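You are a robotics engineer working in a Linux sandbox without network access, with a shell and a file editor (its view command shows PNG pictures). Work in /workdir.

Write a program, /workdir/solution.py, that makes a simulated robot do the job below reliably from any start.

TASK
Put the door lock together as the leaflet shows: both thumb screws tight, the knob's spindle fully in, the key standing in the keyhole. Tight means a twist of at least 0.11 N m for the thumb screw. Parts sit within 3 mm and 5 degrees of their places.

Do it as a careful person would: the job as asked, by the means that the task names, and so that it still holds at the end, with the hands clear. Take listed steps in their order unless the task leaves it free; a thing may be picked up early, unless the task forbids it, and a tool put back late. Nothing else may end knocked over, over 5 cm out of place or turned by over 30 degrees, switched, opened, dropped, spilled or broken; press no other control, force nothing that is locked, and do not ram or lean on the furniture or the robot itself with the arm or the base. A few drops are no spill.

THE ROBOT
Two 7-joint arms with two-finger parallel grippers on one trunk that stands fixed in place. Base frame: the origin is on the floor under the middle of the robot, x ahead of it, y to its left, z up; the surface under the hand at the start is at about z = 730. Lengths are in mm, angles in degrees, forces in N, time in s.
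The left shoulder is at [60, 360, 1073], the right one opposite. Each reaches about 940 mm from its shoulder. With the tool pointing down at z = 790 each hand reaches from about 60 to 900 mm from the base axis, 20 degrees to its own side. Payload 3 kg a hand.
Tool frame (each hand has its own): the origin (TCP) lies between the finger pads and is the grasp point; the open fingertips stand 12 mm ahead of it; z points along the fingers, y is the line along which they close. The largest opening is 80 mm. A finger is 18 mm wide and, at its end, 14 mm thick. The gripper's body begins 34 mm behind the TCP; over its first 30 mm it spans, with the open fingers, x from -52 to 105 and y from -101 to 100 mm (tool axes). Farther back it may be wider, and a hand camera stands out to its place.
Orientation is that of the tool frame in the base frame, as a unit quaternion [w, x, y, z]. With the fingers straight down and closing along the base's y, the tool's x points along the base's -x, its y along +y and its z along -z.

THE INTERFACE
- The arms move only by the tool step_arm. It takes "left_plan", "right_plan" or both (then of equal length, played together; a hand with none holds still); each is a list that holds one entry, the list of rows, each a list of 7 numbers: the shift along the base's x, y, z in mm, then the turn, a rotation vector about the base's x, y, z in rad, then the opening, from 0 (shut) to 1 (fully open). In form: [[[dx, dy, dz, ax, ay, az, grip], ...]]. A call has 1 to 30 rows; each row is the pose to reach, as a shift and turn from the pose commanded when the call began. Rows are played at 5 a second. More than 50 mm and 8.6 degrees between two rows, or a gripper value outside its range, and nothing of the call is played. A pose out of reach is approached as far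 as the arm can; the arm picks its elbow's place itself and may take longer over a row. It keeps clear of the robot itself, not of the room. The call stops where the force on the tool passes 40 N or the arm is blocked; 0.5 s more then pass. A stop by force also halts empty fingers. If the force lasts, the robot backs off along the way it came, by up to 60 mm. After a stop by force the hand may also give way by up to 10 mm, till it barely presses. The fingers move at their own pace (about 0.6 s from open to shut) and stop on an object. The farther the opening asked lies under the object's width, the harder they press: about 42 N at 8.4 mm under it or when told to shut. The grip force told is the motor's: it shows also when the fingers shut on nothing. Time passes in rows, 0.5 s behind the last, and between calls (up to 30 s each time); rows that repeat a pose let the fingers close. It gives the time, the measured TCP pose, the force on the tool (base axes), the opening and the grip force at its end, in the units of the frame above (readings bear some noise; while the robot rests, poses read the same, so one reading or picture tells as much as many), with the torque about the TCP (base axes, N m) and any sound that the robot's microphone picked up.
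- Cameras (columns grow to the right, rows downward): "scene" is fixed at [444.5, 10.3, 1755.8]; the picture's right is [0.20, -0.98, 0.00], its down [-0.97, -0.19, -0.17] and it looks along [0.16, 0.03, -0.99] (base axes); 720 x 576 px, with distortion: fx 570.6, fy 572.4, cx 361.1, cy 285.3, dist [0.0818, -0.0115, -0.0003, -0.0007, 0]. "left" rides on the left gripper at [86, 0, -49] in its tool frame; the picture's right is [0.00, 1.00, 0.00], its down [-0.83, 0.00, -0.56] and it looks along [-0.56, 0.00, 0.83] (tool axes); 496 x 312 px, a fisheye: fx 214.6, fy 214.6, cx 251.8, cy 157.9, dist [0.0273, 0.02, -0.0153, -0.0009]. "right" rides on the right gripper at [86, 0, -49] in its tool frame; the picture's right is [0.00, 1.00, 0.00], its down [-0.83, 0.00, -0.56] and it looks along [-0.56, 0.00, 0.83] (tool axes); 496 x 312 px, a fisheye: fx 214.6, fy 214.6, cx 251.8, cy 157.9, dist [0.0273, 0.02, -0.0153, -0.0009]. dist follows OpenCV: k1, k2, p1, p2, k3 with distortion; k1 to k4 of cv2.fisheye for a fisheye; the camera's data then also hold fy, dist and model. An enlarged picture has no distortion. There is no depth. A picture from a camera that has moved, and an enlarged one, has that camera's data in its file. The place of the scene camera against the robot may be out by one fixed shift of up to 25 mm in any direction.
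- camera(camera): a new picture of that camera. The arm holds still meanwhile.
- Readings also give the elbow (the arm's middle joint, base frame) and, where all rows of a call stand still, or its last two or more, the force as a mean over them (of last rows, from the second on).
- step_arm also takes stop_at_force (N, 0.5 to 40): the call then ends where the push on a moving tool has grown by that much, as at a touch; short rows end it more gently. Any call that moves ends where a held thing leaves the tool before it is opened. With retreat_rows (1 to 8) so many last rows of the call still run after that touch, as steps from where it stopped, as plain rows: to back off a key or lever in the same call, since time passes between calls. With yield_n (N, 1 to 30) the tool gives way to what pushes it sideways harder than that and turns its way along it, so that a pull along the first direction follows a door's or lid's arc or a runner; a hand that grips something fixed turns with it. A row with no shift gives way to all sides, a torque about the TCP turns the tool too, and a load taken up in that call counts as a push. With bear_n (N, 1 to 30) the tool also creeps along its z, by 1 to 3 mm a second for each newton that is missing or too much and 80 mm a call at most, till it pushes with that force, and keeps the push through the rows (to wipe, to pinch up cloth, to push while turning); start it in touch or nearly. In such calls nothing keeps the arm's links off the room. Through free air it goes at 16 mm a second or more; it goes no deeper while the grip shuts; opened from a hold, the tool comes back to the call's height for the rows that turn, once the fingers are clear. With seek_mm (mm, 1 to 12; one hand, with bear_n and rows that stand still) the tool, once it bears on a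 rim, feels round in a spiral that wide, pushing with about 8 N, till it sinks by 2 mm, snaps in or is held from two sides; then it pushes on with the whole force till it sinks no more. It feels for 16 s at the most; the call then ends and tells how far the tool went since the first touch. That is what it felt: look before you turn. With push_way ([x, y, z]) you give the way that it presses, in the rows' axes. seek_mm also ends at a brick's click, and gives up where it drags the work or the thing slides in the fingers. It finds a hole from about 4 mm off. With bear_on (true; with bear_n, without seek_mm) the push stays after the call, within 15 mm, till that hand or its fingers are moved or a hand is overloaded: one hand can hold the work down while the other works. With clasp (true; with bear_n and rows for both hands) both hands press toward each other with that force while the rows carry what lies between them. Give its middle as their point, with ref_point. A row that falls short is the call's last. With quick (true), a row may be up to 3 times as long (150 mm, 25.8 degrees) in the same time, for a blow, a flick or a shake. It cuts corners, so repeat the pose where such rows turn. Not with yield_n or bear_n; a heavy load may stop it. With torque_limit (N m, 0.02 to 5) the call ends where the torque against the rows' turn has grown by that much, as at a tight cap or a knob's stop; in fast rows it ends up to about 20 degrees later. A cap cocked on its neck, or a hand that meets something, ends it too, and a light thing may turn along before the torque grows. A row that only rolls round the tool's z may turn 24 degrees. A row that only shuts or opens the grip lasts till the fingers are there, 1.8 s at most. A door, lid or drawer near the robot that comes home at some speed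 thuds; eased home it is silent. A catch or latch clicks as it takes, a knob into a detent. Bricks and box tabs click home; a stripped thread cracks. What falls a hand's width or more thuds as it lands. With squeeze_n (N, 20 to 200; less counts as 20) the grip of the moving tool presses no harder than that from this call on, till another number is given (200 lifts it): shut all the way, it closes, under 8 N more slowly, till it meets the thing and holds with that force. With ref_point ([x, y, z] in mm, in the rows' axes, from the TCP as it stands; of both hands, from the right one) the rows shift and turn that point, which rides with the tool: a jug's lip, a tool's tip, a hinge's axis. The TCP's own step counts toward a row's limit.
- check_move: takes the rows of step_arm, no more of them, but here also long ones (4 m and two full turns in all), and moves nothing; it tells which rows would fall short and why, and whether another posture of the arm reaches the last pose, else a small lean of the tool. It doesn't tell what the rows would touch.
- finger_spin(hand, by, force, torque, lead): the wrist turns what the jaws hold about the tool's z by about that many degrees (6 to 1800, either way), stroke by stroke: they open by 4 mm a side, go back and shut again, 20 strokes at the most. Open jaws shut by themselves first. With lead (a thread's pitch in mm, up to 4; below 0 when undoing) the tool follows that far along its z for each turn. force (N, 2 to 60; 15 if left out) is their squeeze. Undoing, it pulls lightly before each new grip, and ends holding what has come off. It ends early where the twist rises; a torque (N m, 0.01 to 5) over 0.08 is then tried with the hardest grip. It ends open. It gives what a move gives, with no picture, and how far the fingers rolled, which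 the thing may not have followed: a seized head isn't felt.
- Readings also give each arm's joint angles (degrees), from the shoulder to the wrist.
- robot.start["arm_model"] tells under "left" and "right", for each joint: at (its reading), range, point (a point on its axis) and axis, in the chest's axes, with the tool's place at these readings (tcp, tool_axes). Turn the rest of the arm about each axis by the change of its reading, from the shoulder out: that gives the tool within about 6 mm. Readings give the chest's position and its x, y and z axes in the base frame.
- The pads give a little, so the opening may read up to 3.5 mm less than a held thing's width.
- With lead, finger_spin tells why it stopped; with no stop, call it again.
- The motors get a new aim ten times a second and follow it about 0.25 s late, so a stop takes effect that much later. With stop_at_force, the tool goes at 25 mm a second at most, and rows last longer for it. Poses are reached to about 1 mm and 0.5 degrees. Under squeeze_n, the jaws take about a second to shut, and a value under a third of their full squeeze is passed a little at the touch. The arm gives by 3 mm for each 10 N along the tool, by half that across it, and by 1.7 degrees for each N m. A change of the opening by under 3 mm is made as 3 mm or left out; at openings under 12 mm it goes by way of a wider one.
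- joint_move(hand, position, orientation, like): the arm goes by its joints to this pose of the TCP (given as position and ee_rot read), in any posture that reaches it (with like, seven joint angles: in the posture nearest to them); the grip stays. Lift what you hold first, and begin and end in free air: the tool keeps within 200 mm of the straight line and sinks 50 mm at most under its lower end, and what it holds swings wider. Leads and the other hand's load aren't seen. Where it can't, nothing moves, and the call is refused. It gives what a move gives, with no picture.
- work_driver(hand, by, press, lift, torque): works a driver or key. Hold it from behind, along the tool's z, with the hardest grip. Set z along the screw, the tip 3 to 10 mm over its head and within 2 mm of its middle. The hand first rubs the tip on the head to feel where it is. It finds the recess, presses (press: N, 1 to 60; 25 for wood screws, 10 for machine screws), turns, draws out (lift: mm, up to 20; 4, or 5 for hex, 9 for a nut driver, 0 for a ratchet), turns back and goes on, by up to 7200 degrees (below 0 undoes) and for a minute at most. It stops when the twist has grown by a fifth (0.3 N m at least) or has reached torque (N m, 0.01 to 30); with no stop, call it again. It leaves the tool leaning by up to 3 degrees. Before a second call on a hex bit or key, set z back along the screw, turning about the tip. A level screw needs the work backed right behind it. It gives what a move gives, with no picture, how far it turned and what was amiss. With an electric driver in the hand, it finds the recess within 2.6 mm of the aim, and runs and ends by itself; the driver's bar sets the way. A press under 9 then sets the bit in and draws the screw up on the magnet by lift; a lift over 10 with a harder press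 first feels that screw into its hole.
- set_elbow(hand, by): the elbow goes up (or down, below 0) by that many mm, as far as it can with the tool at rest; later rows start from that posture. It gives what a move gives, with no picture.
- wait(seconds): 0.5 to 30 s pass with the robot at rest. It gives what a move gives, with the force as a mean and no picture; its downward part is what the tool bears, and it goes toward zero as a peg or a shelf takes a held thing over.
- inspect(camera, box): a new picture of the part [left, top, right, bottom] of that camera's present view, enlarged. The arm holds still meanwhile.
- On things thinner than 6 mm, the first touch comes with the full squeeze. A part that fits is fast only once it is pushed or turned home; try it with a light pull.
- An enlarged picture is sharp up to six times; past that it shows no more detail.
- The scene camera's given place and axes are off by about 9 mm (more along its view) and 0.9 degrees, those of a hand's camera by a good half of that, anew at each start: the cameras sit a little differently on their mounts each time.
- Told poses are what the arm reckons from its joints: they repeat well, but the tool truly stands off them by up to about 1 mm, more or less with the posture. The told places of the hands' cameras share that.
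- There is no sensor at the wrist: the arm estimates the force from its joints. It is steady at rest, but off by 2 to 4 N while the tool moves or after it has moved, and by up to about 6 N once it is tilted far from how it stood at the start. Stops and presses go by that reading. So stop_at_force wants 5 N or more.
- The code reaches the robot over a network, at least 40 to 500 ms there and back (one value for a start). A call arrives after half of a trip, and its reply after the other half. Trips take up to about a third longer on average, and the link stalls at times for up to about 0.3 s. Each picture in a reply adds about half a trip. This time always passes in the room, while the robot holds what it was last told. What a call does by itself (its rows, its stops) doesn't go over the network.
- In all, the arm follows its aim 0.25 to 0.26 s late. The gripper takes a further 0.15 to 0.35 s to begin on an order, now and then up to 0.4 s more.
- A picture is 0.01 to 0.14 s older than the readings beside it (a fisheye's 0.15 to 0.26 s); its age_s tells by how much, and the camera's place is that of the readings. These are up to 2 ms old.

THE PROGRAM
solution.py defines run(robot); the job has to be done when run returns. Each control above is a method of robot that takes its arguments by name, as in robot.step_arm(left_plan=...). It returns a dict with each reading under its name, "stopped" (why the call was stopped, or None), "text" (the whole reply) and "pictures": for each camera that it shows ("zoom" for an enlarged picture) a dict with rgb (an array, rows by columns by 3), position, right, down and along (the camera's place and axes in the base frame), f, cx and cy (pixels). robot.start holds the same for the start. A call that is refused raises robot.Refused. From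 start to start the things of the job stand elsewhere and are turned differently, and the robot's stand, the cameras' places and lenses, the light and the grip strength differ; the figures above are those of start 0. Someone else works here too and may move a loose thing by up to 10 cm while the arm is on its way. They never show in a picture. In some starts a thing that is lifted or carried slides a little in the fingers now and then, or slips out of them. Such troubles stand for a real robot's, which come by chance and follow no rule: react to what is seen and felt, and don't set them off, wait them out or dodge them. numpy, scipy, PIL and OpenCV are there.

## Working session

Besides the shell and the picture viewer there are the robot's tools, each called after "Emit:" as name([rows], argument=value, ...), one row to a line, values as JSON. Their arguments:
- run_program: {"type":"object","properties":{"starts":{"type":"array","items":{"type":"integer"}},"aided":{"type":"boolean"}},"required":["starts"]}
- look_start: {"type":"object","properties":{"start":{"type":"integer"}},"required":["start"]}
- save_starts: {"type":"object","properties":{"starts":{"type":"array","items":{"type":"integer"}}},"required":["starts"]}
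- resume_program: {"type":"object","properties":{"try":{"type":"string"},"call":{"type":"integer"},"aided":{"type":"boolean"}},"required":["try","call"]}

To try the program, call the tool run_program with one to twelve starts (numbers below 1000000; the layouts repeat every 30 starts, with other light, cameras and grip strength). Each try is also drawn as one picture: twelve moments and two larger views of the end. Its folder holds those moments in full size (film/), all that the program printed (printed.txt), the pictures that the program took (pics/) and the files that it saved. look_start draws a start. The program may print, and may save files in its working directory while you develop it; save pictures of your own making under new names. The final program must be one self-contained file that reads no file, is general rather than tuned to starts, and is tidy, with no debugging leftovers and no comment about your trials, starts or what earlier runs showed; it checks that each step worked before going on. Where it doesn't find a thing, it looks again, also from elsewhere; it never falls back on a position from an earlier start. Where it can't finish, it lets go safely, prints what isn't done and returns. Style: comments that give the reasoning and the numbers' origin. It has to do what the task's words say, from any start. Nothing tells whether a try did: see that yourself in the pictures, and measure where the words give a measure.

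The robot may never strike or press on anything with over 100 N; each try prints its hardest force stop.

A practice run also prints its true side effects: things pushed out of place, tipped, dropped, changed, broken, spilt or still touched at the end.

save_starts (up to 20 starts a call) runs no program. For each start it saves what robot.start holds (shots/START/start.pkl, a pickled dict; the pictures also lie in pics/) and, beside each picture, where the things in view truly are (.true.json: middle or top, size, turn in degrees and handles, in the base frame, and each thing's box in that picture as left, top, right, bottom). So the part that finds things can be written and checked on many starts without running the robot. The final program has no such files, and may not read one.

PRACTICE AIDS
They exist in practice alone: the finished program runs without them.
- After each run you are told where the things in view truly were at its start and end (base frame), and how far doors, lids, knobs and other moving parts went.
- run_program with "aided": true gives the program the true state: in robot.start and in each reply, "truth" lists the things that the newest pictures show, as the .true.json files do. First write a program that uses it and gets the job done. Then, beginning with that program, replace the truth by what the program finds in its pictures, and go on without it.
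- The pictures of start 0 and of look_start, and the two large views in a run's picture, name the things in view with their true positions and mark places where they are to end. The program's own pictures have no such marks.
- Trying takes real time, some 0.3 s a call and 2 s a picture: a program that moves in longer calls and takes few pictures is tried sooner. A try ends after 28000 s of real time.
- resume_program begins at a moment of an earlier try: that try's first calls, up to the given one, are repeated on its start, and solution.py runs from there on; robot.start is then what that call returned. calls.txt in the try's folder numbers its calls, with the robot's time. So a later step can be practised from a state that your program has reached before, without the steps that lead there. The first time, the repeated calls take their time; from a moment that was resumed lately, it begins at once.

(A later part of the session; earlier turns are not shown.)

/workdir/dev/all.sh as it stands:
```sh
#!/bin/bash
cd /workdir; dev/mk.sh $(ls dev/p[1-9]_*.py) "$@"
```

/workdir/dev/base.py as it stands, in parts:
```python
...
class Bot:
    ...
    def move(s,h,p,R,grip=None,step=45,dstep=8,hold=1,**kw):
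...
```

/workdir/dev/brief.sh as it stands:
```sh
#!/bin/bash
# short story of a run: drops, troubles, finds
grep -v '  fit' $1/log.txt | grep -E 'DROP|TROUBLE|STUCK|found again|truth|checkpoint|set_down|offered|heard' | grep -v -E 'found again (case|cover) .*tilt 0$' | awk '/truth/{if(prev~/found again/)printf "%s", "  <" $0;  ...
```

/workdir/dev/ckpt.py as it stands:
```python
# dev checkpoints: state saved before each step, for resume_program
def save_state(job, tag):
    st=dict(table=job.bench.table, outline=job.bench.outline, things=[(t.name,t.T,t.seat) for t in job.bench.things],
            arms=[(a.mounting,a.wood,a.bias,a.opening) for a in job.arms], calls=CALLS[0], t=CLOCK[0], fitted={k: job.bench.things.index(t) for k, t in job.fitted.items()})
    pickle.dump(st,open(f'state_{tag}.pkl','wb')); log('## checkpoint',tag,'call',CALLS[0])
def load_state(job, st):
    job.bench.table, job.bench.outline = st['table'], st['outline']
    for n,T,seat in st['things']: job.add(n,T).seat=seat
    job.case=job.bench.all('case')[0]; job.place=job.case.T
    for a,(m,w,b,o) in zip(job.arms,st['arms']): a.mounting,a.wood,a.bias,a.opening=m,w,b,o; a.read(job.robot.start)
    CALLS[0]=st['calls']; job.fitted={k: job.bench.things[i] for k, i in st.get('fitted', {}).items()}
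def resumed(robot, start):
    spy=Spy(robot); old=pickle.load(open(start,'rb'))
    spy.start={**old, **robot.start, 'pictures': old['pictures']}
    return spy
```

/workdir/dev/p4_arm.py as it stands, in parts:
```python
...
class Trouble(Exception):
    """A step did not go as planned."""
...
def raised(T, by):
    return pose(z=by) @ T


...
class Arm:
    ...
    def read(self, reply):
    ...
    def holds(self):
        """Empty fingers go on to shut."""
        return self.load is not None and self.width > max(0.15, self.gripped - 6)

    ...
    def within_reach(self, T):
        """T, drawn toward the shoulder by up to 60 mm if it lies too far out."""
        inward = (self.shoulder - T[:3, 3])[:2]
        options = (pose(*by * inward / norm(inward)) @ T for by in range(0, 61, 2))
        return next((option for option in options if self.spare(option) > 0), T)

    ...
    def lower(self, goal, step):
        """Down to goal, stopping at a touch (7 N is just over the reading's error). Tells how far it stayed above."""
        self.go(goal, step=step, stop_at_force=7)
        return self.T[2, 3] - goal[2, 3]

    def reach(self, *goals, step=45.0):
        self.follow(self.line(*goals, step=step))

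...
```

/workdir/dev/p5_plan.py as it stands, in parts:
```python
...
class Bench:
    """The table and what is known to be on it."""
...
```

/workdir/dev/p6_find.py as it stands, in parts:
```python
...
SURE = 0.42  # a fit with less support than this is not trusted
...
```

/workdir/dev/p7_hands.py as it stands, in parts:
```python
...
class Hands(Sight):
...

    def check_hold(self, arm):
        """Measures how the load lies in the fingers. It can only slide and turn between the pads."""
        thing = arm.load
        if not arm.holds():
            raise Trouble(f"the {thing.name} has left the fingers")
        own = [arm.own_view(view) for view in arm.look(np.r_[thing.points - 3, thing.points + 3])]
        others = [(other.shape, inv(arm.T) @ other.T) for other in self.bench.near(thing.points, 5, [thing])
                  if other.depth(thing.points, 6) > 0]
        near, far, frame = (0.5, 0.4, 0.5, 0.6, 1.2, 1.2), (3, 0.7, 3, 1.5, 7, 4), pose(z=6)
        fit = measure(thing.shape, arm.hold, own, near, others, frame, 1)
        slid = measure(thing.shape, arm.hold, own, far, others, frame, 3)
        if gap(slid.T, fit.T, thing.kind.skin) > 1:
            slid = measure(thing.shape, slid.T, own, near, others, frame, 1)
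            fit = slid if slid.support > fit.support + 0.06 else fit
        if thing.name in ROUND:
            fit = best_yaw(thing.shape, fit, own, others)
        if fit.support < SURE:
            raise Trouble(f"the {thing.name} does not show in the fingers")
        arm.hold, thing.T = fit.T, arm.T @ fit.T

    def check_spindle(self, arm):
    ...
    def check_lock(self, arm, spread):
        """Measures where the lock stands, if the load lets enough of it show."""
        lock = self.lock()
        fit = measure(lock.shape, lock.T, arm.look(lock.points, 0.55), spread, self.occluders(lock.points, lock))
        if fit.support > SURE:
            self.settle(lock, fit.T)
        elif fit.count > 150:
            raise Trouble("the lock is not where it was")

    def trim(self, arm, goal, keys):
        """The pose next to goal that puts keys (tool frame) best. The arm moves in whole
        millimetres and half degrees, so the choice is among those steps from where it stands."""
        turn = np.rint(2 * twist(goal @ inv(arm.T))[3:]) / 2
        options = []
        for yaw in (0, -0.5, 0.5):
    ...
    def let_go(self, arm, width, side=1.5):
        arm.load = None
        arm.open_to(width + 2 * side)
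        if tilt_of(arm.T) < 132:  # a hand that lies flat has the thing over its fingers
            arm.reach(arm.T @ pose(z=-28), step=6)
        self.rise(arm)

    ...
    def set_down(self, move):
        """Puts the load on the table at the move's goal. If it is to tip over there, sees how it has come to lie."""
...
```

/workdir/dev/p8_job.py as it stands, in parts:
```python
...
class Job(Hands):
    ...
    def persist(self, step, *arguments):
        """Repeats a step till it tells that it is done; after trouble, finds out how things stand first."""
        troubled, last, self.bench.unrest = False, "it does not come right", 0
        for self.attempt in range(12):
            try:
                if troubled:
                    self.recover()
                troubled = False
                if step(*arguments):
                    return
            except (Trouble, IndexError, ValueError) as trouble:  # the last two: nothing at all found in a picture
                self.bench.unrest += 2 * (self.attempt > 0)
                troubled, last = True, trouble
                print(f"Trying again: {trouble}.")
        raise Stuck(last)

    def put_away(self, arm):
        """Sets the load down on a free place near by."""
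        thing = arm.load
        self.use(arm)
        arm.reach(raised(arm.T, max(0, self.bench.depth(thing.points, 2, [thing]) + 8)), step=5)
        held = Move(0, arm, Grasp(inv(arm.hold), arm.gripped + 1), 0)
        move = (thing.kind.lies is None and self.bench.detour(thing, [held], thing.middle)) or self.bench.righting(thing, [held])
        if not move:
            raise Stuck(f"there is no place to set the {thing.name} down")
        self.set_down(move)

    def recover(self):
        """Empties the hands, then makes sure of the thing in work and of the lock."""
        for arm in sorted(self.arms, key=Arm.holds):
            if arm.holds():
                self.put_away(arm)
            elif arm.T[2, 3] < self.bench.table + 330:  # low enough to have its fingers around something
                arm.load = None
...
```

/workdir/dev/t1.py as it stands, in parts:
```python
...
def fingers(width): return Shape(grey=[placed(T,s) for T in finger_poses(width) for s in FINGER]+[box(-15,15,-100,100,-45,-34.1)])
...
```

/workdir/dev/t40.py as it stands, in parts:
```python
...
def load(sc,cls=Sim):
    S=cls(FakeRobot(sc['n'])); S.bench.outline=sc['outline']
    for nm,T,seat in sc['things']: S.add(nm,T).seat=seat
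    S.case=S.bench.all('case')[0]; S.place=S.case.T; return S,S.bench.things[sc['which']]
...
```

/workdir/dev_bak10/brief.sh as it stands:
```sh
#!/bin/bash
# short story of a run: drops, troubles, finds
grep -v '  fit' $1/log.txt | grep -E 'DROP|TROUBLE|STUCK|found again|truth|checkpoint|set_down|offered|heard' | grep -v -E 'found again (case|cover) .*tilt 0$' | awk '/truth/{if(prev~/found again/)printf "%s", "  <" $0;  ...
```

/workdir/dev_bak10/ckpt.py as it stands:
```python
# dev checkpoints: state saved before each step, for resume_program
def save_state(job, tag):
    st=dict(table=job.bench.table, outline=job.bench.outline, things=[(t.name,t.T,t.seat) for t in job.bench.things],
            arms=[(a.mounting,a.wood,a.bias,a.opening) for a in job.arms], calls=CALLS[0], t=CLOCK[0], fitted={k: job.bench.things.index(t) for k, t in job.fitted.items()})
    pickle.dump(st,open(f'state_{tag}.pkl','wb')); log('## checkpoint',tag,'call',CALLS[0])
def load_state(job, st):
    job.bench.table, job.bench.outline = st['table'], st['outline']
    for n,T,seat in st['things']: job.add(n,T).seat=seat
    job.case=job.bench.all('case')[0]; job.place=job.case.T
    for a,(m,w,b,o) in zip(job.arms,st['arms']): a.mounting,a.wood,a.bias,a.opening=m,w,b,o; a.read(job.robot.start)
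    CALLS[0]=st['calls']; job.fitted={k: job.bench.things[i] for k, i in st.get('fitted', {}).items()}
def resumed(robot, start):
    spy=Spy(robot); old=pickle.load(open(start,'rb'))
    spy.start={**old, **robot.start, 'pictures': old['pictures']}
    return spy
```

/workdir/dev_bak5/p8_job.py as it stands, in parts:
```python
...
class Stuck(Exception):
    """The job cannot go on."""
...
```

```bash
cd /workdir && python3 - <<'EOF'
p='dev/p8_job.py'; s=open(p).read()
s=s.replace('''            raise Stuck(f"there is no place to set the {thing.name} down")
        self.set_down(move)
''','''            raise Stuck(f"there is no place to set the {thing.name} down")
        if self.shows_in_hand(arm):
            return self.set_down(move)
        # It has turned in the fingers and may hang down: so it is carried high, and lowered till it touches.
        goal, high = move.goal @ move.grasp.T, self.bench.table + 110 + thing.shape.radius
        arm.reach(*(arm.within_reach(raised(T, high - T[2, 3])) for T in (arm.T, goal)))
        arm.lower(goal, 5)
        self.let_go(arm, arm.gripped, 4)
''')
s=s.replace("for self.attempt in range(12):","for self.attempt in range(15):")
open(p,'w').write(s)
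p='dev/p7_hands.py'; s=open(p).read()
s=s.replace('''    def check_hold(self, arm):
        """Measures how the load lies in the fingers. It can only slide and turn between the pads."""
        thing = arm.load
        if not arm.holds():
            raise Trouble(f"the {thing.name} has left the fingers")
''','''    def shows_in_hand(self, arm):
        """Measures how the load lies in the fingers, if it can. It can only slide and turn between the pads."""
        thing = arm.load
''')
s=s.replace('''        if fit.support < SURE:
            raise Trouble(f"the {thing.name} does not show in the fingers")
        arm.hold, thing.T = fit.T, arm.T @ fit.T
''','''        if fit.support > SURE:
            arm.hold, thing.T = fit.T, arm.T @ fit.T
        return fit.support > SURE

    def check_hold(self, arm):
        if not arm.holds():
            raise Trouble(f"the {arm.load.name} has left the fingers")
        if not self.shows_in_hand(arm):
            raise Trouble(f"the {arm.load.name} does not show in the fingers")
''')
open(p,'w').write(s)
EOF
sed -n 1,400p dev/p2_view.py
```

```text
# ----------------------------------------------------------------------------
# Seeing. The parts are shiny and mirror the table, so their colour says
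# little; they are found and measured by laying their edges on the pictures'.
# ----------------------------------------------------------------------------

# The hand camera in the tool frame, from the robot's data sheet.
MOUNT = np.eye(4)
MOUNT[:3, :3] = Rotation.from_matrix([[0, -0.8268, -0.5625], [1, 0, 0], [0, -0.5625, 0.8268]]).as_matrix()
MOUNT[:3, 3] = 86, 0, -48.7
BINS = 8  # edge directions that are told apart when searching


def edge_maps(tone, level):
    """Per edge direction, how much each pixel looks like such an edge (0 to 1); level is a half-sure slope."""
    gx, gy = (cv2.Sobel(tone, cv2.CV_32F, *order, scale=1 / 8) for order in ((1, 0), (0, 1)))
    add = np.ones((1, 3), np.float32)
    xx, yy, xy = (cv2.transform(product, add) for product in (gx * gx, gy * gy, gx * gy))
    angles = np.arange(BINS) * 2 * np.pi / BINS
    scale = 1 / (xx + yy + level ** 2)
    c, s = (xx - yy) * scale, 2 * xy * scale
    return np.array([np.maximum(math.cos(a) * c + math.sin(a) * s, 0) for a in angles])


def tolerant(maps, radius):
    """Edge maps that forgive a miss by radius pixels, but still like a hit best."""
    disc = cv2.getStructuringElement(cv2.MORPH_ELLIPSE, (2 * radius + 1,) * 2)
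    return np.array([cv2.blur(cv2.dilate(m, disc), (radius | 1,) * 2) for m in maps])


def colour(tone):
    """Red over blue and red over green, which do not change with the brightness, and blue itself."""
    logs = np.log(np.maximum(np.exp(tone) - 17, 1))
    return np.dstack([logs[..., :1] - logs[..., :0:-1], logs[..., 2]])


def direction_bin(normal):
    return np.rint(np.arctan2(normal[..., 1], normal[..., 0]) * BINS / np.pi).astype(int) % BINS


class View:
    """An enlarged (pinhole) picture of a hand camera."""

    def __init__(self, picture, arm):
        self.rgb, self.f, self.arm = picture["rgb"], picture["f"], arm
        self.centre = np.array([picture["cx"], picture["cy"]], float)
        self.told = np.eye(4)
        axes = np.array([picture["right"], picture["down"], picture["along"]], float).T
        self.told[:3, :3] = Rotation.from_matrix(axes).as_matrix()
        self.told[:3, 3] = picture["position"]
        self.tool = self.told @ inv(MOUNT)
        self.blockers = []  # (shape, pose) of the fingers and of what they held
        # Logarithms make an edge on black iron count like one on bright brass.
        self.tone = cv2.GaussianBlur(np.log(np.float32(self.rgb) + 25), (0, 0), 0.7)
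        self.maps = {}

    @property
    def camera(self):
        return self.told @ self.arm.mounting

    def pixels(self, points):
        """Where points of the camera's frame show."""
        return self.f * points[..., :2] / np.maximum(points[..., 2:], 1.0) + self.centre

    def shows(self, uv, margin=4):
        return ((uv > margin) & (uv < np.array(self.rgb.shape[1::-1]) - 1 - margin)).all(-1)

    def lines(self, T, points, directions):
        """Camera coordinates, pixels and picture normals of edge points of a thing at T."""
        seen = inv(self.camera) @ T
        local = apply(seen, points)
        uv = self.pixels(local)
        run = self.pixels(local + 0.1 * directions @ seen[:3, :3].T) - uv
        run /= np.linalg.norm(run, axis=1, keepdims=True) + 1e-9
        return local, uv, np.c_[-run[:, 1], run[:, 0]]

    def samples(self, shape, T, others=(), spacing=4.0):
        """Points and directions, some pixels apart, on those edges of shape at T that show here."""
        camera = self.camera
        middle = apply(inv(camera) @ T, shape.middle)
        step = spacing * max(middle[2], 40.0) / self.f
        points, directions = shape.at(*shape.outline((inv(T) @ camera)[:3, 3], step))
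        world = apply(T, points)
        local = apply(inv(camera), world)
        keep = np.flatnonzero(self.shows(self.pixels(local)) & (local[:, 2] > 10))
        for other, where in [(shape, T), *others, *self.blockers]:
            if other is not shape or where is T:
                back = inv(where)
                keep = keep[~other.hides(apply(back, camera[:3, 3]), apply(back, world[keep]))]
        return points[keep], directions[keep]

    def nearest_edges(self, uv, normal, reach):
        """The picture's edge next to each sample: its offset in pixels, and how sure it is."""
        offsets = np.arange(-reach - 2, reach + 3, dtype=np.float32)
        run = np.c_[normal[:, 1], -normal[:, 0]]
        profile = 0
        for side in (-1.5, 0, 1.5):
            grid = np.float32((uv + side * run)[:, None] + offsets[None, :, None] * normal[:, None])
            profile = profile + cv2.remap(self.tone, grid, None, cv2.INTER_LINEAR,
                                          borderMode=cv2.BORDER_REPLICATE) / 3
        slope = np.linalg.norm(profile[:, 2:] - profile[:, :-2], axis=2) / 2
        left, mid, right = slope[:, :-2], slope[:, 1:-1], slope[:, 2:]
        offsets = offsets[2:-2] + 0.5 * (left - right) / np.minimum(left - 2 * mid + right, -1e-6)
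        # Grain and wood figure stay under about 0.03 per pixel; real edges saturate the weight.
        sure = np.where((mid >= left) & (mid > right), mid ** 2 / (mid ** 2 + 0.04 ** 2), 0)
        best = np.argmax(sure * np.sqrt(mid) / (1 + (offsets / (0.5 * reach)) ** 2), axis=1)
        rows = np.arange(len(uv))
        return np.clip(offsets[rows, best], -reach, reach), sure[rows, best]

    def response(self, radius):
        """Tolerant edge maps at half size; radius is in pixels of the full picture."""
        radius = min((1, 2, 3, 5, 8), key=lambda step: abs(step - radius / 2))
        if not self.maps:
            self.maps[0] = np.uint8(255 * edge_maps(self.tone, 0.06)).reshape(BINS, 248, 2, 248, 2).max((2, 4))
        if radius not in self.maps:
            self.maps[radius] = tolerant(self.maps[0], radius)
        return self.maps[radius]

    def unexplained(self, others, middle, scale, half):
        """Tolerant maps of the edges that the others do not account for: half cells of scale pixels around middle."""
        maps = np.uint8(100 * edge_maps(self.tone, 0.06))
        for shape, T in [*others, *self.blockers]:
            _, uv, normal = self.lines(T, *self.samples(shape, T, others, 2.0))
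            for (u, v), k in zip(np.rint(uv).astype(int), direction_bin(normal)):
                maps[np.arange(k - 2, k + 3) % BINS, v - 3:v + 4, u - 3:u + 4] = 0
        warp = np.c_[scale * np.eye(2), middle - scale * half]
        maps = np.array([cv2.warpAffine(m, warp, (2 * half + 1,) * 2, flags=cv2.INTER_LINEAR | cv2.WARP_INVERSE_MAP)
                         for m in tolerant(maps, round(scale))])
        return np.uint8(np.maximum(maps - 0.3 * np.roll(maps, BINS // 2, 0), 0))


class Fit:
    """A measured pose. support is the share of the expected edges that the pictures show."""

    def __init__(self, T, support, information, count):
        self.T, self.support, self.information, self.count = T, float(support), information, count
        # For comparing unlike poses: a quarter of any outline finds some edge by chance.
        self.evidence = (self.support - 0.25) * math.sqrt(count)


def refine(shape, T, views, spread, frame, start=np.zeros(6), others=(), reaches=(1.6, 1.0, 0.6, 0.45)):
    """Least squares on the edges. The pose is T moved by a twist in frame, whose standard
    deviations beforehand are spread; each round looks for edges within its reach (mm)."""
    local, v = inv(frame) @ T, np.array(start, float)
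    prior = np.diag(1 / np.square(spread))
    samples = [view.samples(shape, frame @ nudge(v) @ local, others) for view in views]
    used = [(view, s) for view, s in zip(views, samples) if len(s[0]) >= 12]
    count = sum(len(s[0]) for _, s in used)
    information, support = np.zeros((6, 6)), 0.0
    for reach in reaches:
        T = frame @ nudge(v) @ local
        information, pull, support = np.zeros((6, 6)), np.zeros(6), 0.0
        for view, (points, directions) in used:
            seen, uv, normal = view.lines(T, points, directions)
            pixel = seen[:, 2] / view.f  # mm per pixel
            span = int(np.clip(round(reach / pixel.mean()), 2, 24))
            offset, sure = view.nearest_edges(uv, normal, span)
            across = np.c_[normal, -(normal * seen[:, :2]).sum(1) / seen[:, 2]]
            across = across @ (inv(view.camera) @ frame)[:3, :3]
            J = np.c_[across, np.radians(np.cross(apply(inv(frame) @ T, points) - v[:3], across))]
            # However many samples a picture gives, the shapes are good to about 0.05 mm only.
            variance = (0.05 ** 2 + (0.1 * pixel.mean()) ** 2) * max(len(points), 100)
            weight = sure / (1 + (offset / max(0.7, 0.3 * span)) ** 2) ** 2 / variance
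            information += J.T @ (J * weight[:, None])
            pull += J.T @ (weight * offset * pixel)
            support += (sure * np.exp(-(offset / np.maximum(0.4 / pixel, 1.0)) ** 2)).sum() / count
        v += np.linalg.solve(information + prior, pull - prior @ v)
    return Fit(frame @ nudge(v) @ local, support, information, count)


def likely_twists(shape, T, views, spread, frame, others, count):
    """The twists within two spreads that lay the edges best, by a random search that narrows down."""
    local = inv(frame) @ T
    tables = []
    for view in views:
        points, directions = view.samples(shape, T, others, 6.0)
        if len(points) >= 8:
            pick = np.unique(np.linspace(0, len(points) - 1, max(60, 240 // len(views))).astype(int))
            seen, _, normal = view.lines(T, points[pick], directions[pick])
            tables.append((view, np.float32(apply(local, points[pick])), direction_bin(normal), seen[:, 2].mean()))
    if not tables:
        return [np.zeros(6)]
    rng = np.random.default_rng(1)
    twists = np.r_[np.zeros((1, 6)), rng.uniform(-2, 2, (1500, 6)) * spread]
    arm = np.r_[np.ones(3), np.full(3, np.radians(np.linalg.norm(apply(local, shape.points), axis=1).max()))]
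    slack = max(0.3 * (spread * arm).max(), 0.6)
    for scatter in (0.35, 0.2, 0.1, 0):
        turns = Rotation.from_rotvec(twists[:, 3:], degrees=True).as_matrix()
        score = 0
        for view, points, bins, depth in tables:
            seen = inv(view.camera) @ frame
            moved = np.float32(seen[:3, :3] @ turns) @ points.T + np.float32(apply(seen, twists[:, :3]))[..., None]
            uv = moved[:, :2] * np.float32(view.f / 2) / np.maximum(moved[:, 2:], 1) + np.float32(view.centre / 2)[:, None]
            uv = np.clip(uv, 0, 247).astype(np.int32)
            score = score + view.response(slack * view.f / depth)[bins, uv[:, 1], uv[:, 0]].sum(1, dtype=float)
        twists = twists[np.argsort(-score * (1 - 0.004 * np.square(twists / spread).sum(1)))[:40]]
        if scatter:
            twists = np.r_[twists, np.repeat(twists, 14, 0) + rng.normal(0, scatter, (560, 6)) * spread]
            slack = max(0.6 * slack, 0.5)
    chosen = []
    for v in twists:
        if all(np.abs((v - other) * arm).max() > 1.5 for other in chosen):
            chosen.append(v)
    return chosen[:count]


def measure(shape, T, views, spread, others=(), frame=None, tries=2):
    """The pose near T that the views support best. spread tells how far off T may be
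    (mm along and degrees about the axes of frame: level, through the thing's middle, if left out)."""
    frame = pose(*apply(T, shape.middle)) if frame is None else frame
    spread = np.array(spread, float)
    starts = likely_twists(shape, T, views, spread, frame, others, tries)
    return max((refine(shape, T, views, spread, frame, v, others) for v in starts), key=lambda fit: fit.support)


def best_yaw(shape, fit, views, others, turns=(0,)):
    """Most edges of a round thing fit at any yaw, so a fit can miss that its arm or legs point elsewhere.
    This tries the 36 degrees to either side of each of the turns."""
    fits = [measure(shape, fit.T @ pose(yaw=turn), views, (0.4, 0.4, 0.4, 0.5, 0.8, 18), others, fit.T, 4) for turn in turns]
    best = max(fits, key=lambda entry: entry.support)
    return best if best.support > fit.support + 0.02 else fit


def spindle_votes(T, view):
    """The yaw of the camera about the knob at T; and for each half degree from there up to 90, how well the picture
    shows the end edges of the square spindle. Their slopes tell its yaw; the long edges are too rounded for that."""
    x, y, _ = apply(inv(T), view.camera[:3, 3])
    facing, edge, scores = math.degrees(math.atan2(y, x)), np.linspace((3.9, -2.9, 0.2), (3.9, 2.9, 0.2), 30), []
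    for yaw in np.arange(-90, 90, 0.5):
        seen, uv, normal = view.lines(T @ pose(yaw=facing + yaw), edge, np.tile([0, 1, 0], (30, 1)))
        offsets = np.arange(-1.4, 1.4, 0.03)[:, None, None] * view.f / seen[0, 2]
        profile = cv2.remap(view.tone, np.float32(uv + offsets * normal), None, cv2.INTER_CUBIC)
        # An edge that is seen nearly end on tells nothing.
        scores.append(np.linalg.norm(profile[4:] - profile[:-4], axis=2).mean(1).max() * np.clip((75 - abs(yaw)) / 15, 0, 1))
    return facing, np.log(np.add(scores[:180], scores[180:]) + 1e-6)


def any_poses(shape, views, near, floor, others, count):
    """Rough poses, all different, for a thing that lies anyhow over the floor, its middle within 24 mm of near."""
    cell = max(1.4, shape.radius / 20)
    places = np.mgrid[-24:24:cell, -24:24:cell, 1:56:1.3 * cell].reshape(3, -1).T + [*near[:2], floor]
    centre = places.mean(0)
    # So many random turns that the next one moves the thing's rim by about two cells.
    turns = Rotation.random(200 * math.ceil((shape.radius / cell) ** 3 / 40 + 20), random_state=1)
    matrices = np.float32(turns.as_matrix())
    # What shows of the shape from 300 sides: 48 points with their edges' directions, and the length of it all.
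    sides, patterns, lengths = matrices[:300, 2], [], []
    for eye in shape.middle + 200 * sides:
        points, directions = shape.at(*shape.outline(eye, cell / 2))
        shown = np.c_[points - shape.middle, directions][~shape.hides(eye, points)]
        patterns.append(shown[np.linspace(0, len(shown) - 1, 48).astype(int)].reshape(96, 3))
        lengths.append(len(shown))
    patterns, weights, tables = np.float32(patterns), np.sqrt(np.float32(lengths)), []
    for view in views:
        back = inv(view.camera)
        middle = apply(back, centre)
        scale = cell * view.f / middle[2]  # pixels to a cell
        shifts = np.rint((view.pixels(apply(back, places)) - view.pixels(middle)) / scale).astype(int)
        span, rim = np.abs(shifts).max(), int(1.5 * shape.radius / cell)
        maps = view.unexplained(others, view.pixels(middle), scale, span + rim)
        tables.append((view, back, middle, scale, rim, sliding_window_view(maps, (2 * span + 1,) * 2, (1, 2)), shifts + span))
    best, where = [], []
    for chunk in matrices.reshape(-1, 200, 3, 3):
        score = 0
        for view, back, middle, scale, rim, windows, shifts in tables:
            side = (((view.camera[:3, 3] - centre) @ chunk) @ sides.T).argmax(1)
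            seen = patterns[side] @ (back[:3, :3] @ chunk).transpose(0, 2, 1)
            uv = view.pixels(middle + seen[:, ::2])
            bins = direction_bin((view.pixels(middle + seen[:, ::2] + 0.1 * seen[:, 1::2]) - uv) @ [[0, 1], [-1, 0]])
            u, v = np.clip(np.rint((uv - view.pixels(middle)) / scale) + rim, 0, 2 * rim).astype(int).transpose(2, 0, 1)
            # Bare wood scores about 20 of 100 a point, and a long outline that fits says more than a short one.
            hits = (windows[bins, v, u].sum(1, np.int16) - 20 * 48) * weights[side, None, None]
            score = score + hits.transpose(1, 2, 0).copy()[shifts[:, 1], shifts[:, 0]]
        best += list(score.max(0))
        where += list(places[score.argmax(0)])
    best, where, found = np.array(best), np.array(where), []
    for _ in range(count):
        k = best.argmax()
        alike = (matrices[:, :, 2] @ matrices[k, :, 2] > 0.96) & (np.linalg.norm(where - where[k], axis=1) < 8)
        best[alike] = -np.inf
        found.append(nudge(np.r_[where[k], turns[k].as_rotvec(degrees=True)]) @ pose(*-shape.middle))
    return found


class Chart:
    """Views from above, laid over each other at any height, to search an area for a shape."""

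    CELL = 2  # mm

    def __init__(self, views, table, area):
        self.views, self.table, self.levels = views, table, {}
        self.origin = np.array([area[0], area[2]], float)
        self.size = np.array([area[1] - area[0], area[3] - area[2]], int) // self.CELL
        self.allowed = np.ones(self.size[::-1], bool)

    def rectified(self, view, height):
        """(first cell, tone at 1 mm a pixel, mask) of the level plane at that height."""
        camera = view.camera
        corners = (np.array([[0, 0], [495, 0], [0, 495], [495, 495]]) - view.centre) / view.f
        rays = np.c_[corners, np.ones(4)] @ camera[:3, :3].T
        ground = camera[:2, 3] + rays[:, :2] * (camera[2, 3] - self.table - height) / np.maximum(-rays[:, 2:], 0.1)
        first, last = (np.clip((ends - self.origin) // self.CELL, 0, self.size).astype(int)
                       for ends in (ground.min(0), ground.max(0)))
        if (last - first).min() < 4:
            return None
        seen = inv(camera) @ pose(*(self.origin + first * self.CELL), self.table + height)
        H = np.array([[view.f, 0, view.centre[0]], [0, view.f, view.centre[1]], [0, 0, 1]]) @ seen[:3, [0, 1, 3]]
        size, flags = tuple((last - first) * self.CELL), cv2.INTER_LINEAR | cv2.WARP_INVERSE_MAP
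        mask = np.pad(np.ones((488, 488), np.float32), 4)
        for shape, where in view.blockers:
            outline = view.pixels(apply(inv(camera) @ where, shape.points))
            cv2.fillConvexPoly(mask, cv2.convexHull(np.int32(np.clip(outline, -5000, 5000))), 0)
        mask = cv2.warpPerspective(cv2.erode(mask, np.ones((5, 5))), H, size, flags=flags)
        return first, cv2.warpPerspective(view.tone, H, size, flags=flags, borderMode=cv2.BORDER_REPLICATE), mask

    def level(self, height, slack=1):
        """Maps of that height, averaged over the views so that only what lies there agrees:
        edges by direction, then how much each cell looks like brass, grey, wood and paper."""
        if (height, slack) not in self.levels:
            total = np.zeros((BINS + 4, *self.size[::-1]), np.float32)
            seen = np.zeros(self.size[::-1], np.float32)
            for view in self.views:
                found = self.rectified(view, height)
                if found:
                    (i, j), tone, mask = found
                    # With more or less sheen, wood changes a third as much in red over green as in red over blue.
                    # Brass is yellower than that, the floor redder. Paper is grey, and no darker in blue than wood.
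                    warm, red, blue = np.moveaxis(colour(tone) - view.arm.wood, -1, 0)
                    grey, yellow = np.clip(-warm / 0.2 - 0.7, 0, 1), warm / 3 - red
                    brass = np.clip(yellow / 0.05 - 0.7, 0, 1) * (1 - grey)
                    looks = np.array([brass, grey, (1 - brass - grey) * (yellow > -0.06), grey * (blue > -0.2)])
                    maps = np.r_[tolerant(edge_maps(tone, 0.1), slack), looks][:, ::self.CELL, ::self.CELL]
                    mask = mask[::self.CELL, ::self.CELL]
                    total[:, j:j + mask.shape[0], i:i + mask.shape[1]] += maps * mask
                    seen[j:j + mask.shape[0], i:i + mask.shape[1]] += mask
            total /= np.maximum(seen, 0.5)
            # A place with edges of every direction speaks less for any one of them.
            total[:BINS] = np.maximum(total[:BINS] - 0.3 * np.roll(total[:BINS], BINS // 2, 0), 0)
            self.levels[height, slack] = np.int8(127 * total)
        return self.levels[height, slack]

    @staticmethod
    def template(shape, lying):
        """Points, and for each its edge's direction or its look, of shape as seen from above:
        on its edges, on its faces, and just outside it (where its look should end)."""
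        def some(rows, count):
            rows = rows[rows[:, 2] < rows[:, 2].min() + 90]
            return rows[np.linspace(0, len(rows) - 1, count).astype(int)]

        eye = apply(inv(lying), [0.3, 0.2, 3000])
        points, directions = shape.at(*shape.outline(eye, 1.0))
        edges = np.c_[apply(lying, points), directions @ lying[:3, :3].T][~shape.hides(eye, points)]
        first, heights, looks = shape.relief(lying, 1.0)
        distance, nearest = distance_transform_edt(looks < 0, return_indices=True)
        y, x = np.indices(looks.shape)
        cells = np.stack([x + first[0], y + first[1], heights[tuple(nearest)], looks[tuple(nearest)]], -1)
        order = np.random.default_rng(1).permutation
        faces = np.vstack([order(cells[looks == k])[:200] for k in np.unique(looks[looks >= 0])])
        return some(edges, 72), some(faces, 36), some(order(cells[(distance > 3.5) & (distance < 7)]), 36)

    def candidates(self, shape, rest, count, slack=1, turns=(0, 360)):
        """(score, pose) of the places where shape, lying as rest says, matches best."""
        lying = pose(*-apply(rest, shape.middle)[:2]) @ rest
        edges, faces, around = self.template(shape, lying)
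        wooden = faces[0, 3] == 2  # wood on wood: there is no change of look around it
        points = np.r_[edges[:, :3], faces[:, :3], around[:0 if wooden else None, :3]]
        levels = [self.level(2 + 4 * int(z // 4), slack) for z in np.maximum(points[:, 2], 0)]
        looks = BINS + np.r_[faces[:, 3], around[:, 3]].astype(int)
        w, h = self.size
        best, yaws = np.zeros((h, w), np.int16), np.zeros((h, w), np.float32)
        step = math.degrees((1.5 + slack) / np.linalg.norm(points[:, :2], axis=1).max())
        for yaw in np.arange(*turns, min(step, 10)):
            cells = np.rint(apply(pose(yaw=yaw), points)[:, :2] / self.CELL).astype(int).tolist()
            kinds = np.r_[direction_bin(apply(pose(yaw=yaw + 90), edges[:, 3:])), looks]
            total = np.zeros((h, w), np.int16)
            for n, (maps, k, (i, j)) in enumerate(zip(levels, kinds, cells)):
                shifted = maps[k, max(0, j):h + j, max(0, i):w + i]
                total[max(0, -j):h - j, max(0, -i):w - i] += shifted if n < len(edges) + len(faces) else -shifted
            yaws[total > best] = yaw
            np.maximum(best, total, out=best)
        best *= self.allowed
        found = []
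        for _ in range(count):
            j, i = np.unravel_index(best.argmax(), best.shape)
            x, y = self.origin + self.CELL * np.array([i, j])
            found.append((best[j, i] / 127 / (len(edges) + len(faces)), pose(x, y, self.table, yaws[j, i]) @ lying))
            cv2.circle(best, (int(i), int(j)), 4 + int(shape.radius / 12), 0, -1)
        return found
```

```bash
cd /workdir && sed -i "s/^DICE = .*/DICE = np.random.default_rng(); DROPPED = {}; CHANCE = {'key': 1.0, 'thumb screw': 0.7, 'lever': 0.25, 'case': 0.0, 'dead bolt': 0.3, 'latch bolt': 0.3, 'knob': 0.8}/" dev/stress.py && dev/all.sh dev/hooks.py dev/ckpt.py dev/stress.py && python3 -c "import ast;ast.parse(open('solution.py').read())"
```

```text
(no output)
```

Emit:
run_program(starts=[151,154,157,166], aided=true)

```text
start 151: the program ran to its end; ended at 1928 s after 1002 calls; force stops 0; side effects: none; picture: runs/039_start151/film.png
truly, at the start (base frame, mm): lock case middle [693.0, 50.0, 742.0], turned 123.0 degrees; dead bolt middle [599.0, 369.0, 737.0], turned -68.0 degrees; latch bolt middle [689.0, 338.0, 737.0], turned 98.0 degrees; square-holed follower middle [686.0, -128.0, 739.0], turned -162.0 degrees; latch spring middle [611.0, 224.0, 737.0], turned -9.0 degrees; lock lever middle [781.0, 335.0, 751.0], turned 0.0 degrees; lock lever middle [781.0, 280.0, 751.0], turned 0.0 degrees; lock lever middle [781.0, 225.0, 751.0], turned 0.0 degrees; lock cover middle [815.0, -306.0, 746.0], turned -88.0 degrees; door knob middle [567.0, -212.0, 767.0], turned 50.0 degrees; iron key middle [675.0, -304.0, 774.0], turned -108.0 degrees; thumb screw middle [703.0, -219.0, 767.0], turned -108.0 degrees; thumb screw middle [689.0, -262.0, 767.0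], turned -108.0 degrees; screw holder middle [680.0, -290.0, 748.0], turned -108.0 degrees; lever holder middle [785.0, 280.0, 740.0], turned -90.0 degrees; cover holder middle [811.0, -187.0, 739.0], turned -93.0 degrees
truly, at the end (base frame, mm): lock case middle [668.0, 46.0, 742.0], turned -91.0 degrees; dead bolt middle [653.0, 17.0, 740.0], turned -90.0 degrees; latch bolt middle [700.0, 30.0, 740.0], turned -90.0 degrees; square-holed follower middle [689.0, 82.0, 742.0], turned -90.0 degrees; latch spring middle [686.0, 27.0, 740.0], turned -91.0 degrees; lock lever middle [655.0, 37.0, 737.0], turned -91.0 degrees; lock lever middle [655.0, 38.0, 740.0], turned -91.0 degrees; lock lever middle [655.0, 37.0, 743.0], turned -91.0 degrees; lock cover middle [668.0, 46.0, 758.0], turned -90.0 degrees; door knob middle [683.0, 82.0, 773.0], turned 179.0 degrees; iron key middle [635.0, 38.0, 771.0], turned -90.0 degrees; thumb screw middle [678.0, -14.0, 754.0], turned -91.0 degrees; thumb screw middle [632.0, 106.0, 754.0], turned -59.0 degrees; screw holder middle [675.0, -312.0, 748.0], turned -106.0 degrees
Trying again: injected drop.
Trying again: injected drop.
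Trying again: injected drop.
Trying again: injected drop.
Trying again: injected drop.
Trying again: the fingers closed to 7.6 mm, not on the key.
Trying again: the fingers closed to 7.6 mm, not on the key.
Trying again: the fingers closed to 7.6 mm, not on the key.
The lock is put together.

start 154: the program ran to its end; ended at 2753 s after 1367 calls; force stops 0; side effects: none; picture: runs/039_start154/film.png
truly, at the start (base frame, mm): lock case middle [695.0, -34.0, 742.0], turned 153.0 degrees; dead bolt middle [669.0, 186.0, 737.0], turned -92.0 degrees; latch bolt middle [735.0, 247.0, 737.0], turned -96.0 degrees; square-holed follower middle [686.0, 86.0, 739.0], turned 177.0 degrees; latch spring middle [890.0, 86.0, 737.0], turned -10.0 degrees; lock lever middle [820.0, 268.0, 751.0], turned 19.0 degrees; lock lever middle [838.0, 215.0, 751.0], turned 19.0 degrees; lock lever middle [855.0, 163.0, 751.0], turned 19.0 degrees; lock cover middle [857.0, -361.0, 746.0], turned 84.0 degrees; door knob middle [712.0, -481.0, 767.0], turned -34.0 degrees; iron key middle [638.0, -293.0, 774.0], turned -105.0 degrees; thumb screw middle [662.0, -207.0, 767.0], turned -105.0 degrees; thumb screw middle [650.0, -250.0, 767.0], turned -105.0 degrees; screw holder middle [642.0, -279.0, 748.0], turned -105.0 degrees; lever holder middle [841.0, 217.0, 740.0], turned -71.0 degrees; cover holder middle [844.0, -237.0, 739.0], turned -86.0 degrees
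truly, at the end (base frame, mm): lock case middle [684.0, -36.0, 742.0], turned -173.0 degrees; dead bolt middle [654.0, -25.0, 740.0], turned -173.0 degrees; latch bolt middle [672.0, -70.0, 740.0], turned -173.0 degrees; square-holed follower middle [722.0, -52.0, 742.0], turned 177.0 degrees; latch spring middle [667.0, -55.0, 740.0], turned -174.0 degrees; lock lever middle [674.0, -25.0, 737.0], turned -173.0 degrees; lock lever middle [674.0, -25.0, 740.0], turned -173.0 degrees; lock lever middle [674.0, -25.0, 743.0], turned -173.0 degrees; lock cover middle [684.0, -36.0, 758.0], turned -173.0 degrees; door knob middle [722.0, -47.0, 773.0], turned 172.0 degrees; iron key middle [672.0, -5.0, 771.0], turned -173.0 degrees; thumb screw middle [739.0, 7.0, 754.0], turned -133.0 degrees; thumb screw middle [626.0, -54.0, 754.0], turned -147.0 degrees; screw holder middle [642.0, -279.0, 748.0], turned -105.0 degrees
Trying again: injected drop.
Trying again: the lever has slid too far in the fingers.
Trying again: the lever has slid too far in the fingers.
Trying again: the left hand did not get where it was sent (stopped in row 6 (left hand): the held thing left the tool; the commanded pose is now the measured one).
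Trying again: the left hand did not get where it was sent (stopped in row 4 (left hand): the held thing left the tool; the commanded pose is now the measured one).
Trying again: the left hand did not get where it was sent (stopped in row 6 (left hand): the held thing left the tool; the commanded pose is now the measured one).
Trying again: the right hand did not get where it was sent (stopped in row 4 (right hand): the held thing left the tool; the commanded pose is now the measured one).
Trying again: injected drop.
Trying again: injected drop.
Trying again: injected drop.
Trying again: injected drop.
Trying again: injected drop.
Trying again: injected drop.
The lock is put together.

start 157: the program ran to its end; ended at 1414 s after 617 calls; force stops 0; side effects: none; picture: runs/039_start157/film.png
truly, at the start (base frame, mm): lock case middle [649.0, -1.0, 742.0], turned 87.0 degrees; dead bolt middle [702.0, 180.0, 737.0], turned 74.0 degrees; latch bolt middle [656.0, 400.0, 737.0], turned -129.0 degrees; square-holed follower middle [599.0, 162.0, 739.0], turned -66.0 degrees; latch spring middle [808.0, 21.0, 737.0], turned 2.0 degrees; lock lever middle [803.0, 359.0, 751.0], turned -2.0 degrees; lock lever middle [800.0, 304.0, 751.0], turned -2.0 degrees; lock lever middle [798.0, 249.0, 751.0], turned -2.0 degrees; lock cover middle [792.0, -241.0, 751.0], turned -105.0 degrees; door knob middle [574.0, -297.0, 767.0], turned 89.0 degrees; iron key middle [665.0, -302.0, 774.0], turned -87.0 degrees; thumb screw middle [661.0, -212.0, 767.0], turned -87.0 degrees; thumb screw middle [663.0, -257.0, 767.0], turned -87.0 degrees; screw holder middle [664.0, -287.0, 748.0], turned -87.0 degrees; cover holder middle [794.0, -166.0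, 739.0], turned -108.0 degrees; lever holder middle [804.0, 304.0, 740.0], turned -92.0 degrees
truly, at the end (base frame, mm): lock case middle [649.0, 0.0, 742.0], turned 87.0 degrees; dead bolt middle [666.0, 28.0, 740.0], turned 86.0 degrees; latch bolt middle [618.0, 18.0, 740.0], turned 87.0 degrees; square-holed follower middle [627.0, -35.0, 742.0], turned 86.0 degrees; lock lever middle [663.0, 8.0, 737.0], turned 86.0 degrees; lock lever middle [663.0, 8.0, 740.0], turned 87.0 degrees; lock lever middle [663.0, 8.0, 743.0], turned 87.0 degrees; lock cover middle [650.0, 0.0, 758.0], turned 87.0 degrees; door knob middle [633.0, -34.0, 773.0], turned 176.0 degrees; iron key middle [685.0, 6.0, 771.0], turned 87.0 degrees; thumb screw middle [642.0, 60.0, 754.0], turned 68.0 degrees; thumb screw middle [683.0, -62.0, 754.0], turned 90.0 degrees; screw holder middle [664.0, -287.0, 748.0], turned -87.0 degrees
Trying again: injected drop.
Trying again: injected drop.
Trying again: injected drop.
The lock is put together.

start 166: the program ran to its end; ended at 2734 s after 1394 calls; force stops 0; side effects: none; picture: runs/039_start166/film.png
truly, at the start (base frame, mm): lock case middle [730.0, 79.0, 742.0], turned 116.0 degrees; dead bolt middle [878.0, 511.0, 737.0], turned -64.0 degrees; latch bolt middle [618.0, 347.0, 737.0], turned -112.0 degrees; square-holed follower middle [549.0, 49.0, 739.0], turned 16.0 degrees; latch spring middle [601.0, 150.0, 737.0], turned 61.0 degrees; lock lever middle [764.0, 372.0, 751.0], turned 8.0 degrees; lock lever middle [772.0, 317.0, 751.0], turned 8.0 degrees; lock lever middle [779.0, 263.0, 751.0], turned 8.0 degrees; lock cover middle [747.0, -127.0, 755.0], turned -88.0 degrees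; door knob middle [795.0, -268.0, 767.0], turned 26.0 degrees; iron key middle [615.0, -162.0, 774.0], turned -72.0 degrees; thumb screw middle [588.0, -76.0, 767.0], turned -72.0 degrees; thumb screw middle [602.0, -119.0, 767.0], turned -72.0 degrees; screw holder middle [611.0, -148.0, 748.0], turned -72.0 degrees; cover holder middle [747.0, -127.0, 739.0], turned -88.0 degrees; lever holder middle [775.0, 318.0, 740.0], turned -82.0 degrees
truly, at the end (base frame, mm): lock case middle [779.0, 522.0, 742.0], turned -133.0 degrees; dead bolt middle [749.0, 511.0, 740.0], turned -132.0 degrees; latch bolt middle [792.0, 488.0, 740.0], turned -132.0 degrees; square-holed follower middle [819.0, 535.0, 742.0], turned -133.0 degrees; latch spring middle [780.0, 496.0, 740.0], turned -127.0 degrees; lock lever middle [764.0, 524.0, 737.0], turned -133.0 degrees; lock lever middle [764.0, 524.0, 740.0], turned -133.0 degrees; lock lever middle [764.0, 524.0, 743.0], turned -132.0 degrees; lock cover middle [780.0, 522.0, 758.0], turned -133.0 degrees; door knob middle [795.0, -268.0, 767.0], turned 26.0 degrees; iron key middle [615.0, -162.0, 774.0], turned -72.0 degrees; thumb screw middle [747.0, 470.0, 755.0], turned -94.0 degrees; thumb screw middle [629.0, -28.0, 740.0], turned 48.0 degrees
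Trying again: injected drop.
Trying again: the fingers closed to 2.3 mm, not on the lever.
Trying again: injected drop.
Trying again: injected drop.
Trying again: the lock is not where it was.
Trying again: the left hand did not get where it was sent (stopped in row 7 (left hand): the held thing left the tool; the commanded pose is now the measured one).
Trying again: the left hand did not get where it was sent (stopped in row 6 (left hand): the held thing left the tool; the commanded pose is now the measured one).
Trying again: the left hand did not get where it was sent (stopped in row 6 (left hand): the held thing left the tool; the commanded pose is now the measured one).
Trying again: the thumb screw does not show in the fingers.
Trying again: the left hand did not get where it was sent (stopped in row 10 (left hand): the held thing left the tool; the commanded pose is now the measured one).
Trying again: the lock is not where it was.
Trying again: the left hand did not get where it was sent (stopped in row 16 (left hand): the held thing left the tool; the commanded pose is now the measured one).
Trying again: the left hand did not get where it was sent (stopped in row 6 (left hand): the held thing left the tool; the commanded pose is now the measured one).
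Trying again: the left hand did not get where it was sent (stopped in row 5 (left hand): the held thing left the tool; the commanded pose is now the measured one).
Trying again: the left hand did not get where it was sent (stopped in row 3 (left hand): the held thing left the tool; the commanded pose is now the measured one).
Trying again: the lock is not where it was.
Trying again: the left hand did not get where it was sent (stopped in row 8 (left hand): the held thing left the tool; the commanded pose is now the measured one).
Trying again: the left hand did not get where it was sent (stopped in row 25 (left hand): the held thing left the tool; the commanded pose is now the measured one).
Stopped, because the left hand did not get where it was sent (stopped in row 25 (left hand): the held thing left the tool; the commanded pose is now the measured one). Not done: thumb screw, knob, key.
```

```bash
cd /workdir; for n in 151 154 157; do echo; echo "#### $n"; dev/brief.sh runs/039_start$n 130 | grep -v checkpoint; done
```

```text
#### 151

[161s c84] set_down case [672. 45. 730.] tilt 0
[316s c243] DROP lever [779. 223. 771.] share 0
[318s c245] TROUBLE injected drop
[372s c277] found again lever [780 225 751] tilt 1 <truth [782, 225, 751] tilt 0 off 1
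[524s c417] DROP spring [623. 196. 755.] share 0
[527s c419] TROUBLE injected drop
[580s c446] found again spring [610 221 736 ] tilt 2 <truth [612, 222, 737] tilt 0 off 1
[679s c511] DROP cover [ 734. -110. 796.] share 0
[682s c513] TROUBLE injected drop
[768s c551] found again cover [ 765. -173 764] tilt 12 <truth [765, -173, 765] tilt 12 off 0
[1290s c712] DROP knob [644. -19. 809.] share 0
[1293s c714] TROUBLE injected drop
[1358s c745] found again knob [ 597 -161 745] tilt 71 <truth [597, -161, 746] tilt 71 off 0
[1382s c754] set_down knob [636. -82. 730.] tilt 0
[1464s c804] DROP key [ 663. -208. 821.] share 0
[1467s c806] TROUBLE injected drop
[1529s c835] found again key [ 662 -175 742] tilt 86 <truth [662, -175, 743] tilt 88 off 0
[1552s c842] TROUBLE the fingers closed to 7 mm, not on the key
[1596s c861] found again key [ 661 -175 743 ] tilt 88 <truth [661, -174, 743] tilt 88 off 1
[1619s c868] TROUBLE the fingers closed to 7 mm, not on the key
[1706s c904] found again key [ 661 -174 742] tilt 88 <truth [661, -174, 743] tilt 88 off 0
[1729s c911] TROUBLE the fingers closed to 7 mm, not on the key
[1771s c928] found again key [ 661 -174 743] tilt 89 <truth [661, -175, 743] tilt 88 off 1
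[1799s c937] set_down key [ 585. -478. 732.] tilt 58
[1834s c952] found again key [ 613 -495 734] tilt 89 <truth [614, -495, 734] tilt 89 off 0
[1873s c965] offered [639 -0 960] tilt 0 [14, 36, -0, 101, 92, 86, -136]

#### 154

[166s c88] set_down case [684. -30. 730.] tilt 0
[204s c117] DROP dead bolt [673. 124. 773.] share 0
[207s c119] TROUBLE injected drop
[270s c149] found again dead bolt [675 144 736] tilt 1 <truth [677, 144, 737] tilt 0 off 1
[440s c262] TROUBLE the lever has slid too far in the fingers
[444s c264] set_down lever [656. 438. 730.] tilt 4
[483s c279] found again lever [655 464 731] tilt 0 <truth [657, 464, 731] tilt 0 off 1 <truth [684, -30, 742] tilt 0 off 0
[530s c294] found again lever [655 464 731] tilt 0 <truth [657, 464, 731] tilt 0 off 1
[650s c373] TROUBLE the lever has slid too far in the fingers
[658s c378] set_down lever [656. 438. 730.] tilt 6
[697s c393] found again lever [656 464 731 ] tilt 0 <truth [657, 464, 731] tilt 0 off 1 <truth [685, -30, 742] tilt 0 off 1
[744s c408] found again lever [656 464 731. ] tilt 1 <truth [657, 464, 731] tilt 0 off 0
[777s c417] TROUBLE the left hand did not get where it was sent (stopped in row 6 (left hand): the held thing left the tool; the c
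[840s c446] found again lever [656 465 730] tilt 1 <truth [657, 466, 731] tilt 0 off 0
[932s c507] TROUBLE the left hand did not get where it was sent (stopped in row 4 (left hand): the held thing left the tool; the c
[1014s c545] found again latch bolt [674 -72 751] tilt 31 <truth [676, -73, 753] tilt 32 off 2
[1041s c555] TROUBLE the left hand did not get where it was sent (stopped in row 6 (left hand): the held thing left the tool; the 
[1101s c583] found again latch bolt [694 -63 749] tilt 8 <truth [695, -63, 750] tilt 8 off 0
[1125s c594] set_down latch bolt [ 620. -138. 730.] tilt 0
[1127s c595] TROUBLE the right hand did not get where it was sent (stopped in row 4 (right hand): the held thing left the tool; th
[1182s c622] found again latch bolt [692 -61 749] tilt 8 <truth [693, -61, 750] tilt 8 off 1
[1204s c631] set_down latch bolt [ 620. -138. 730.] tilt 0
[1328s c754] DROP follower [686. 80. 756.] share 0
[1331s c756] TROUBLE injected drop
[1399s c787] found again follower [684 85 738] tilt 1 <truth [685, 86, 739] tilt 0 off 1
[1451s c822] set_down spring [769. 69. 730.] tilt 0
[1456s c825] DROP spring [797. 76. 755.] share 0
[1460s c827] TROUBLE injected drop
[1531s c858] found again spring [855 77 736] tilt 2 <truth [856, 78, 737] tilt 0 off 0
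[1567s c867] set_down spring [771. 51. 730.] tilt 0
[1723s c990] DROP thumb screw [635. -86. 782.] share 0
[1725s c992] TROUBLE injected drop
[1781s c1019] found again thumb screw [ 632 -103 739] tilt 180 <truth [633, -104, 740] tilt 180 off 1
[1811s c1033] DROP thumb screw [ 642. -186. 793.] share 0
[1814s c1035] TROUBLE injected drop
[1869s c1062] found again thumb screw [ 647 -235 775] tilt 0 <truth [648, -235, 776] tilt 0 off 0 <keys ['stopped', 'text', 't', '
[2085s c1107] set_down thumb screw [649. 191. 748.] tilt 129
[2128s c1124] found again thumb screw [668 196 739] tilt 179 <truth [670, 197, 740] tilt 180 off 1
[2150s c1133] set_down thumb screw [658. 203. 744.] tilt 114
[2178s c1146] found again thumb screw [656 202 736] tilt 61 <truth [658, 202, 736] tilt 61 off 1
[2436s c1203] DROP knob [ 712. -445. 784.] share 0
[2439s c1205] TROUBLE injected drop
[2500s c1237] found again knob [ 787 -453 744 ] tilt 72 <truth [788, -454, 746] tilt 71 off 1
[2599s c1288] DROP key [672. -4. 810.] share 0
[2602s c1290] TROUBLE injected drop
[2664s c1322] found again key [673 94 734] tilt 89 <truth [675, 94, 734] tilt 89 off 1
[2697s c1334] offered [640 0 959] tilt 0 [-31, 54, 57, 102, 59, 56, -131]

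#### 157

[369s c207] DROP follower [614. 55. 776.] share 0
[372s c209] TROUBLE injected drop
[436s c237] found again follower [615 69 756] tilt 0 <truth [615, 68, 757] tilt 0 off 1
[507s c275] set_down spring [749. 7. 729.] tilt 0
[512s c278] DROP spring [798. 19. 755.] share 0
[515s c280] TROUBLE injected drop
[573s c307] found again spring [808 32 736] tilt 5 <truth [808, 31, 737] tilt 0 off 1
[607s c316] set_down spring [751. 31. 729.] tilt 0
[1252s c542] DROP key [679. -65. 819.] share 0
[1255s c544] TROUBLE injected drop
[1321s c573] found again key [ 615 -151 733] tilt 89 <truth [615, -151, 734] tilt 89 off 0
[1361s c587] offered [640 0 959] tilt 0 [-32, 56, 59, 102, 56, 55, -129]
```

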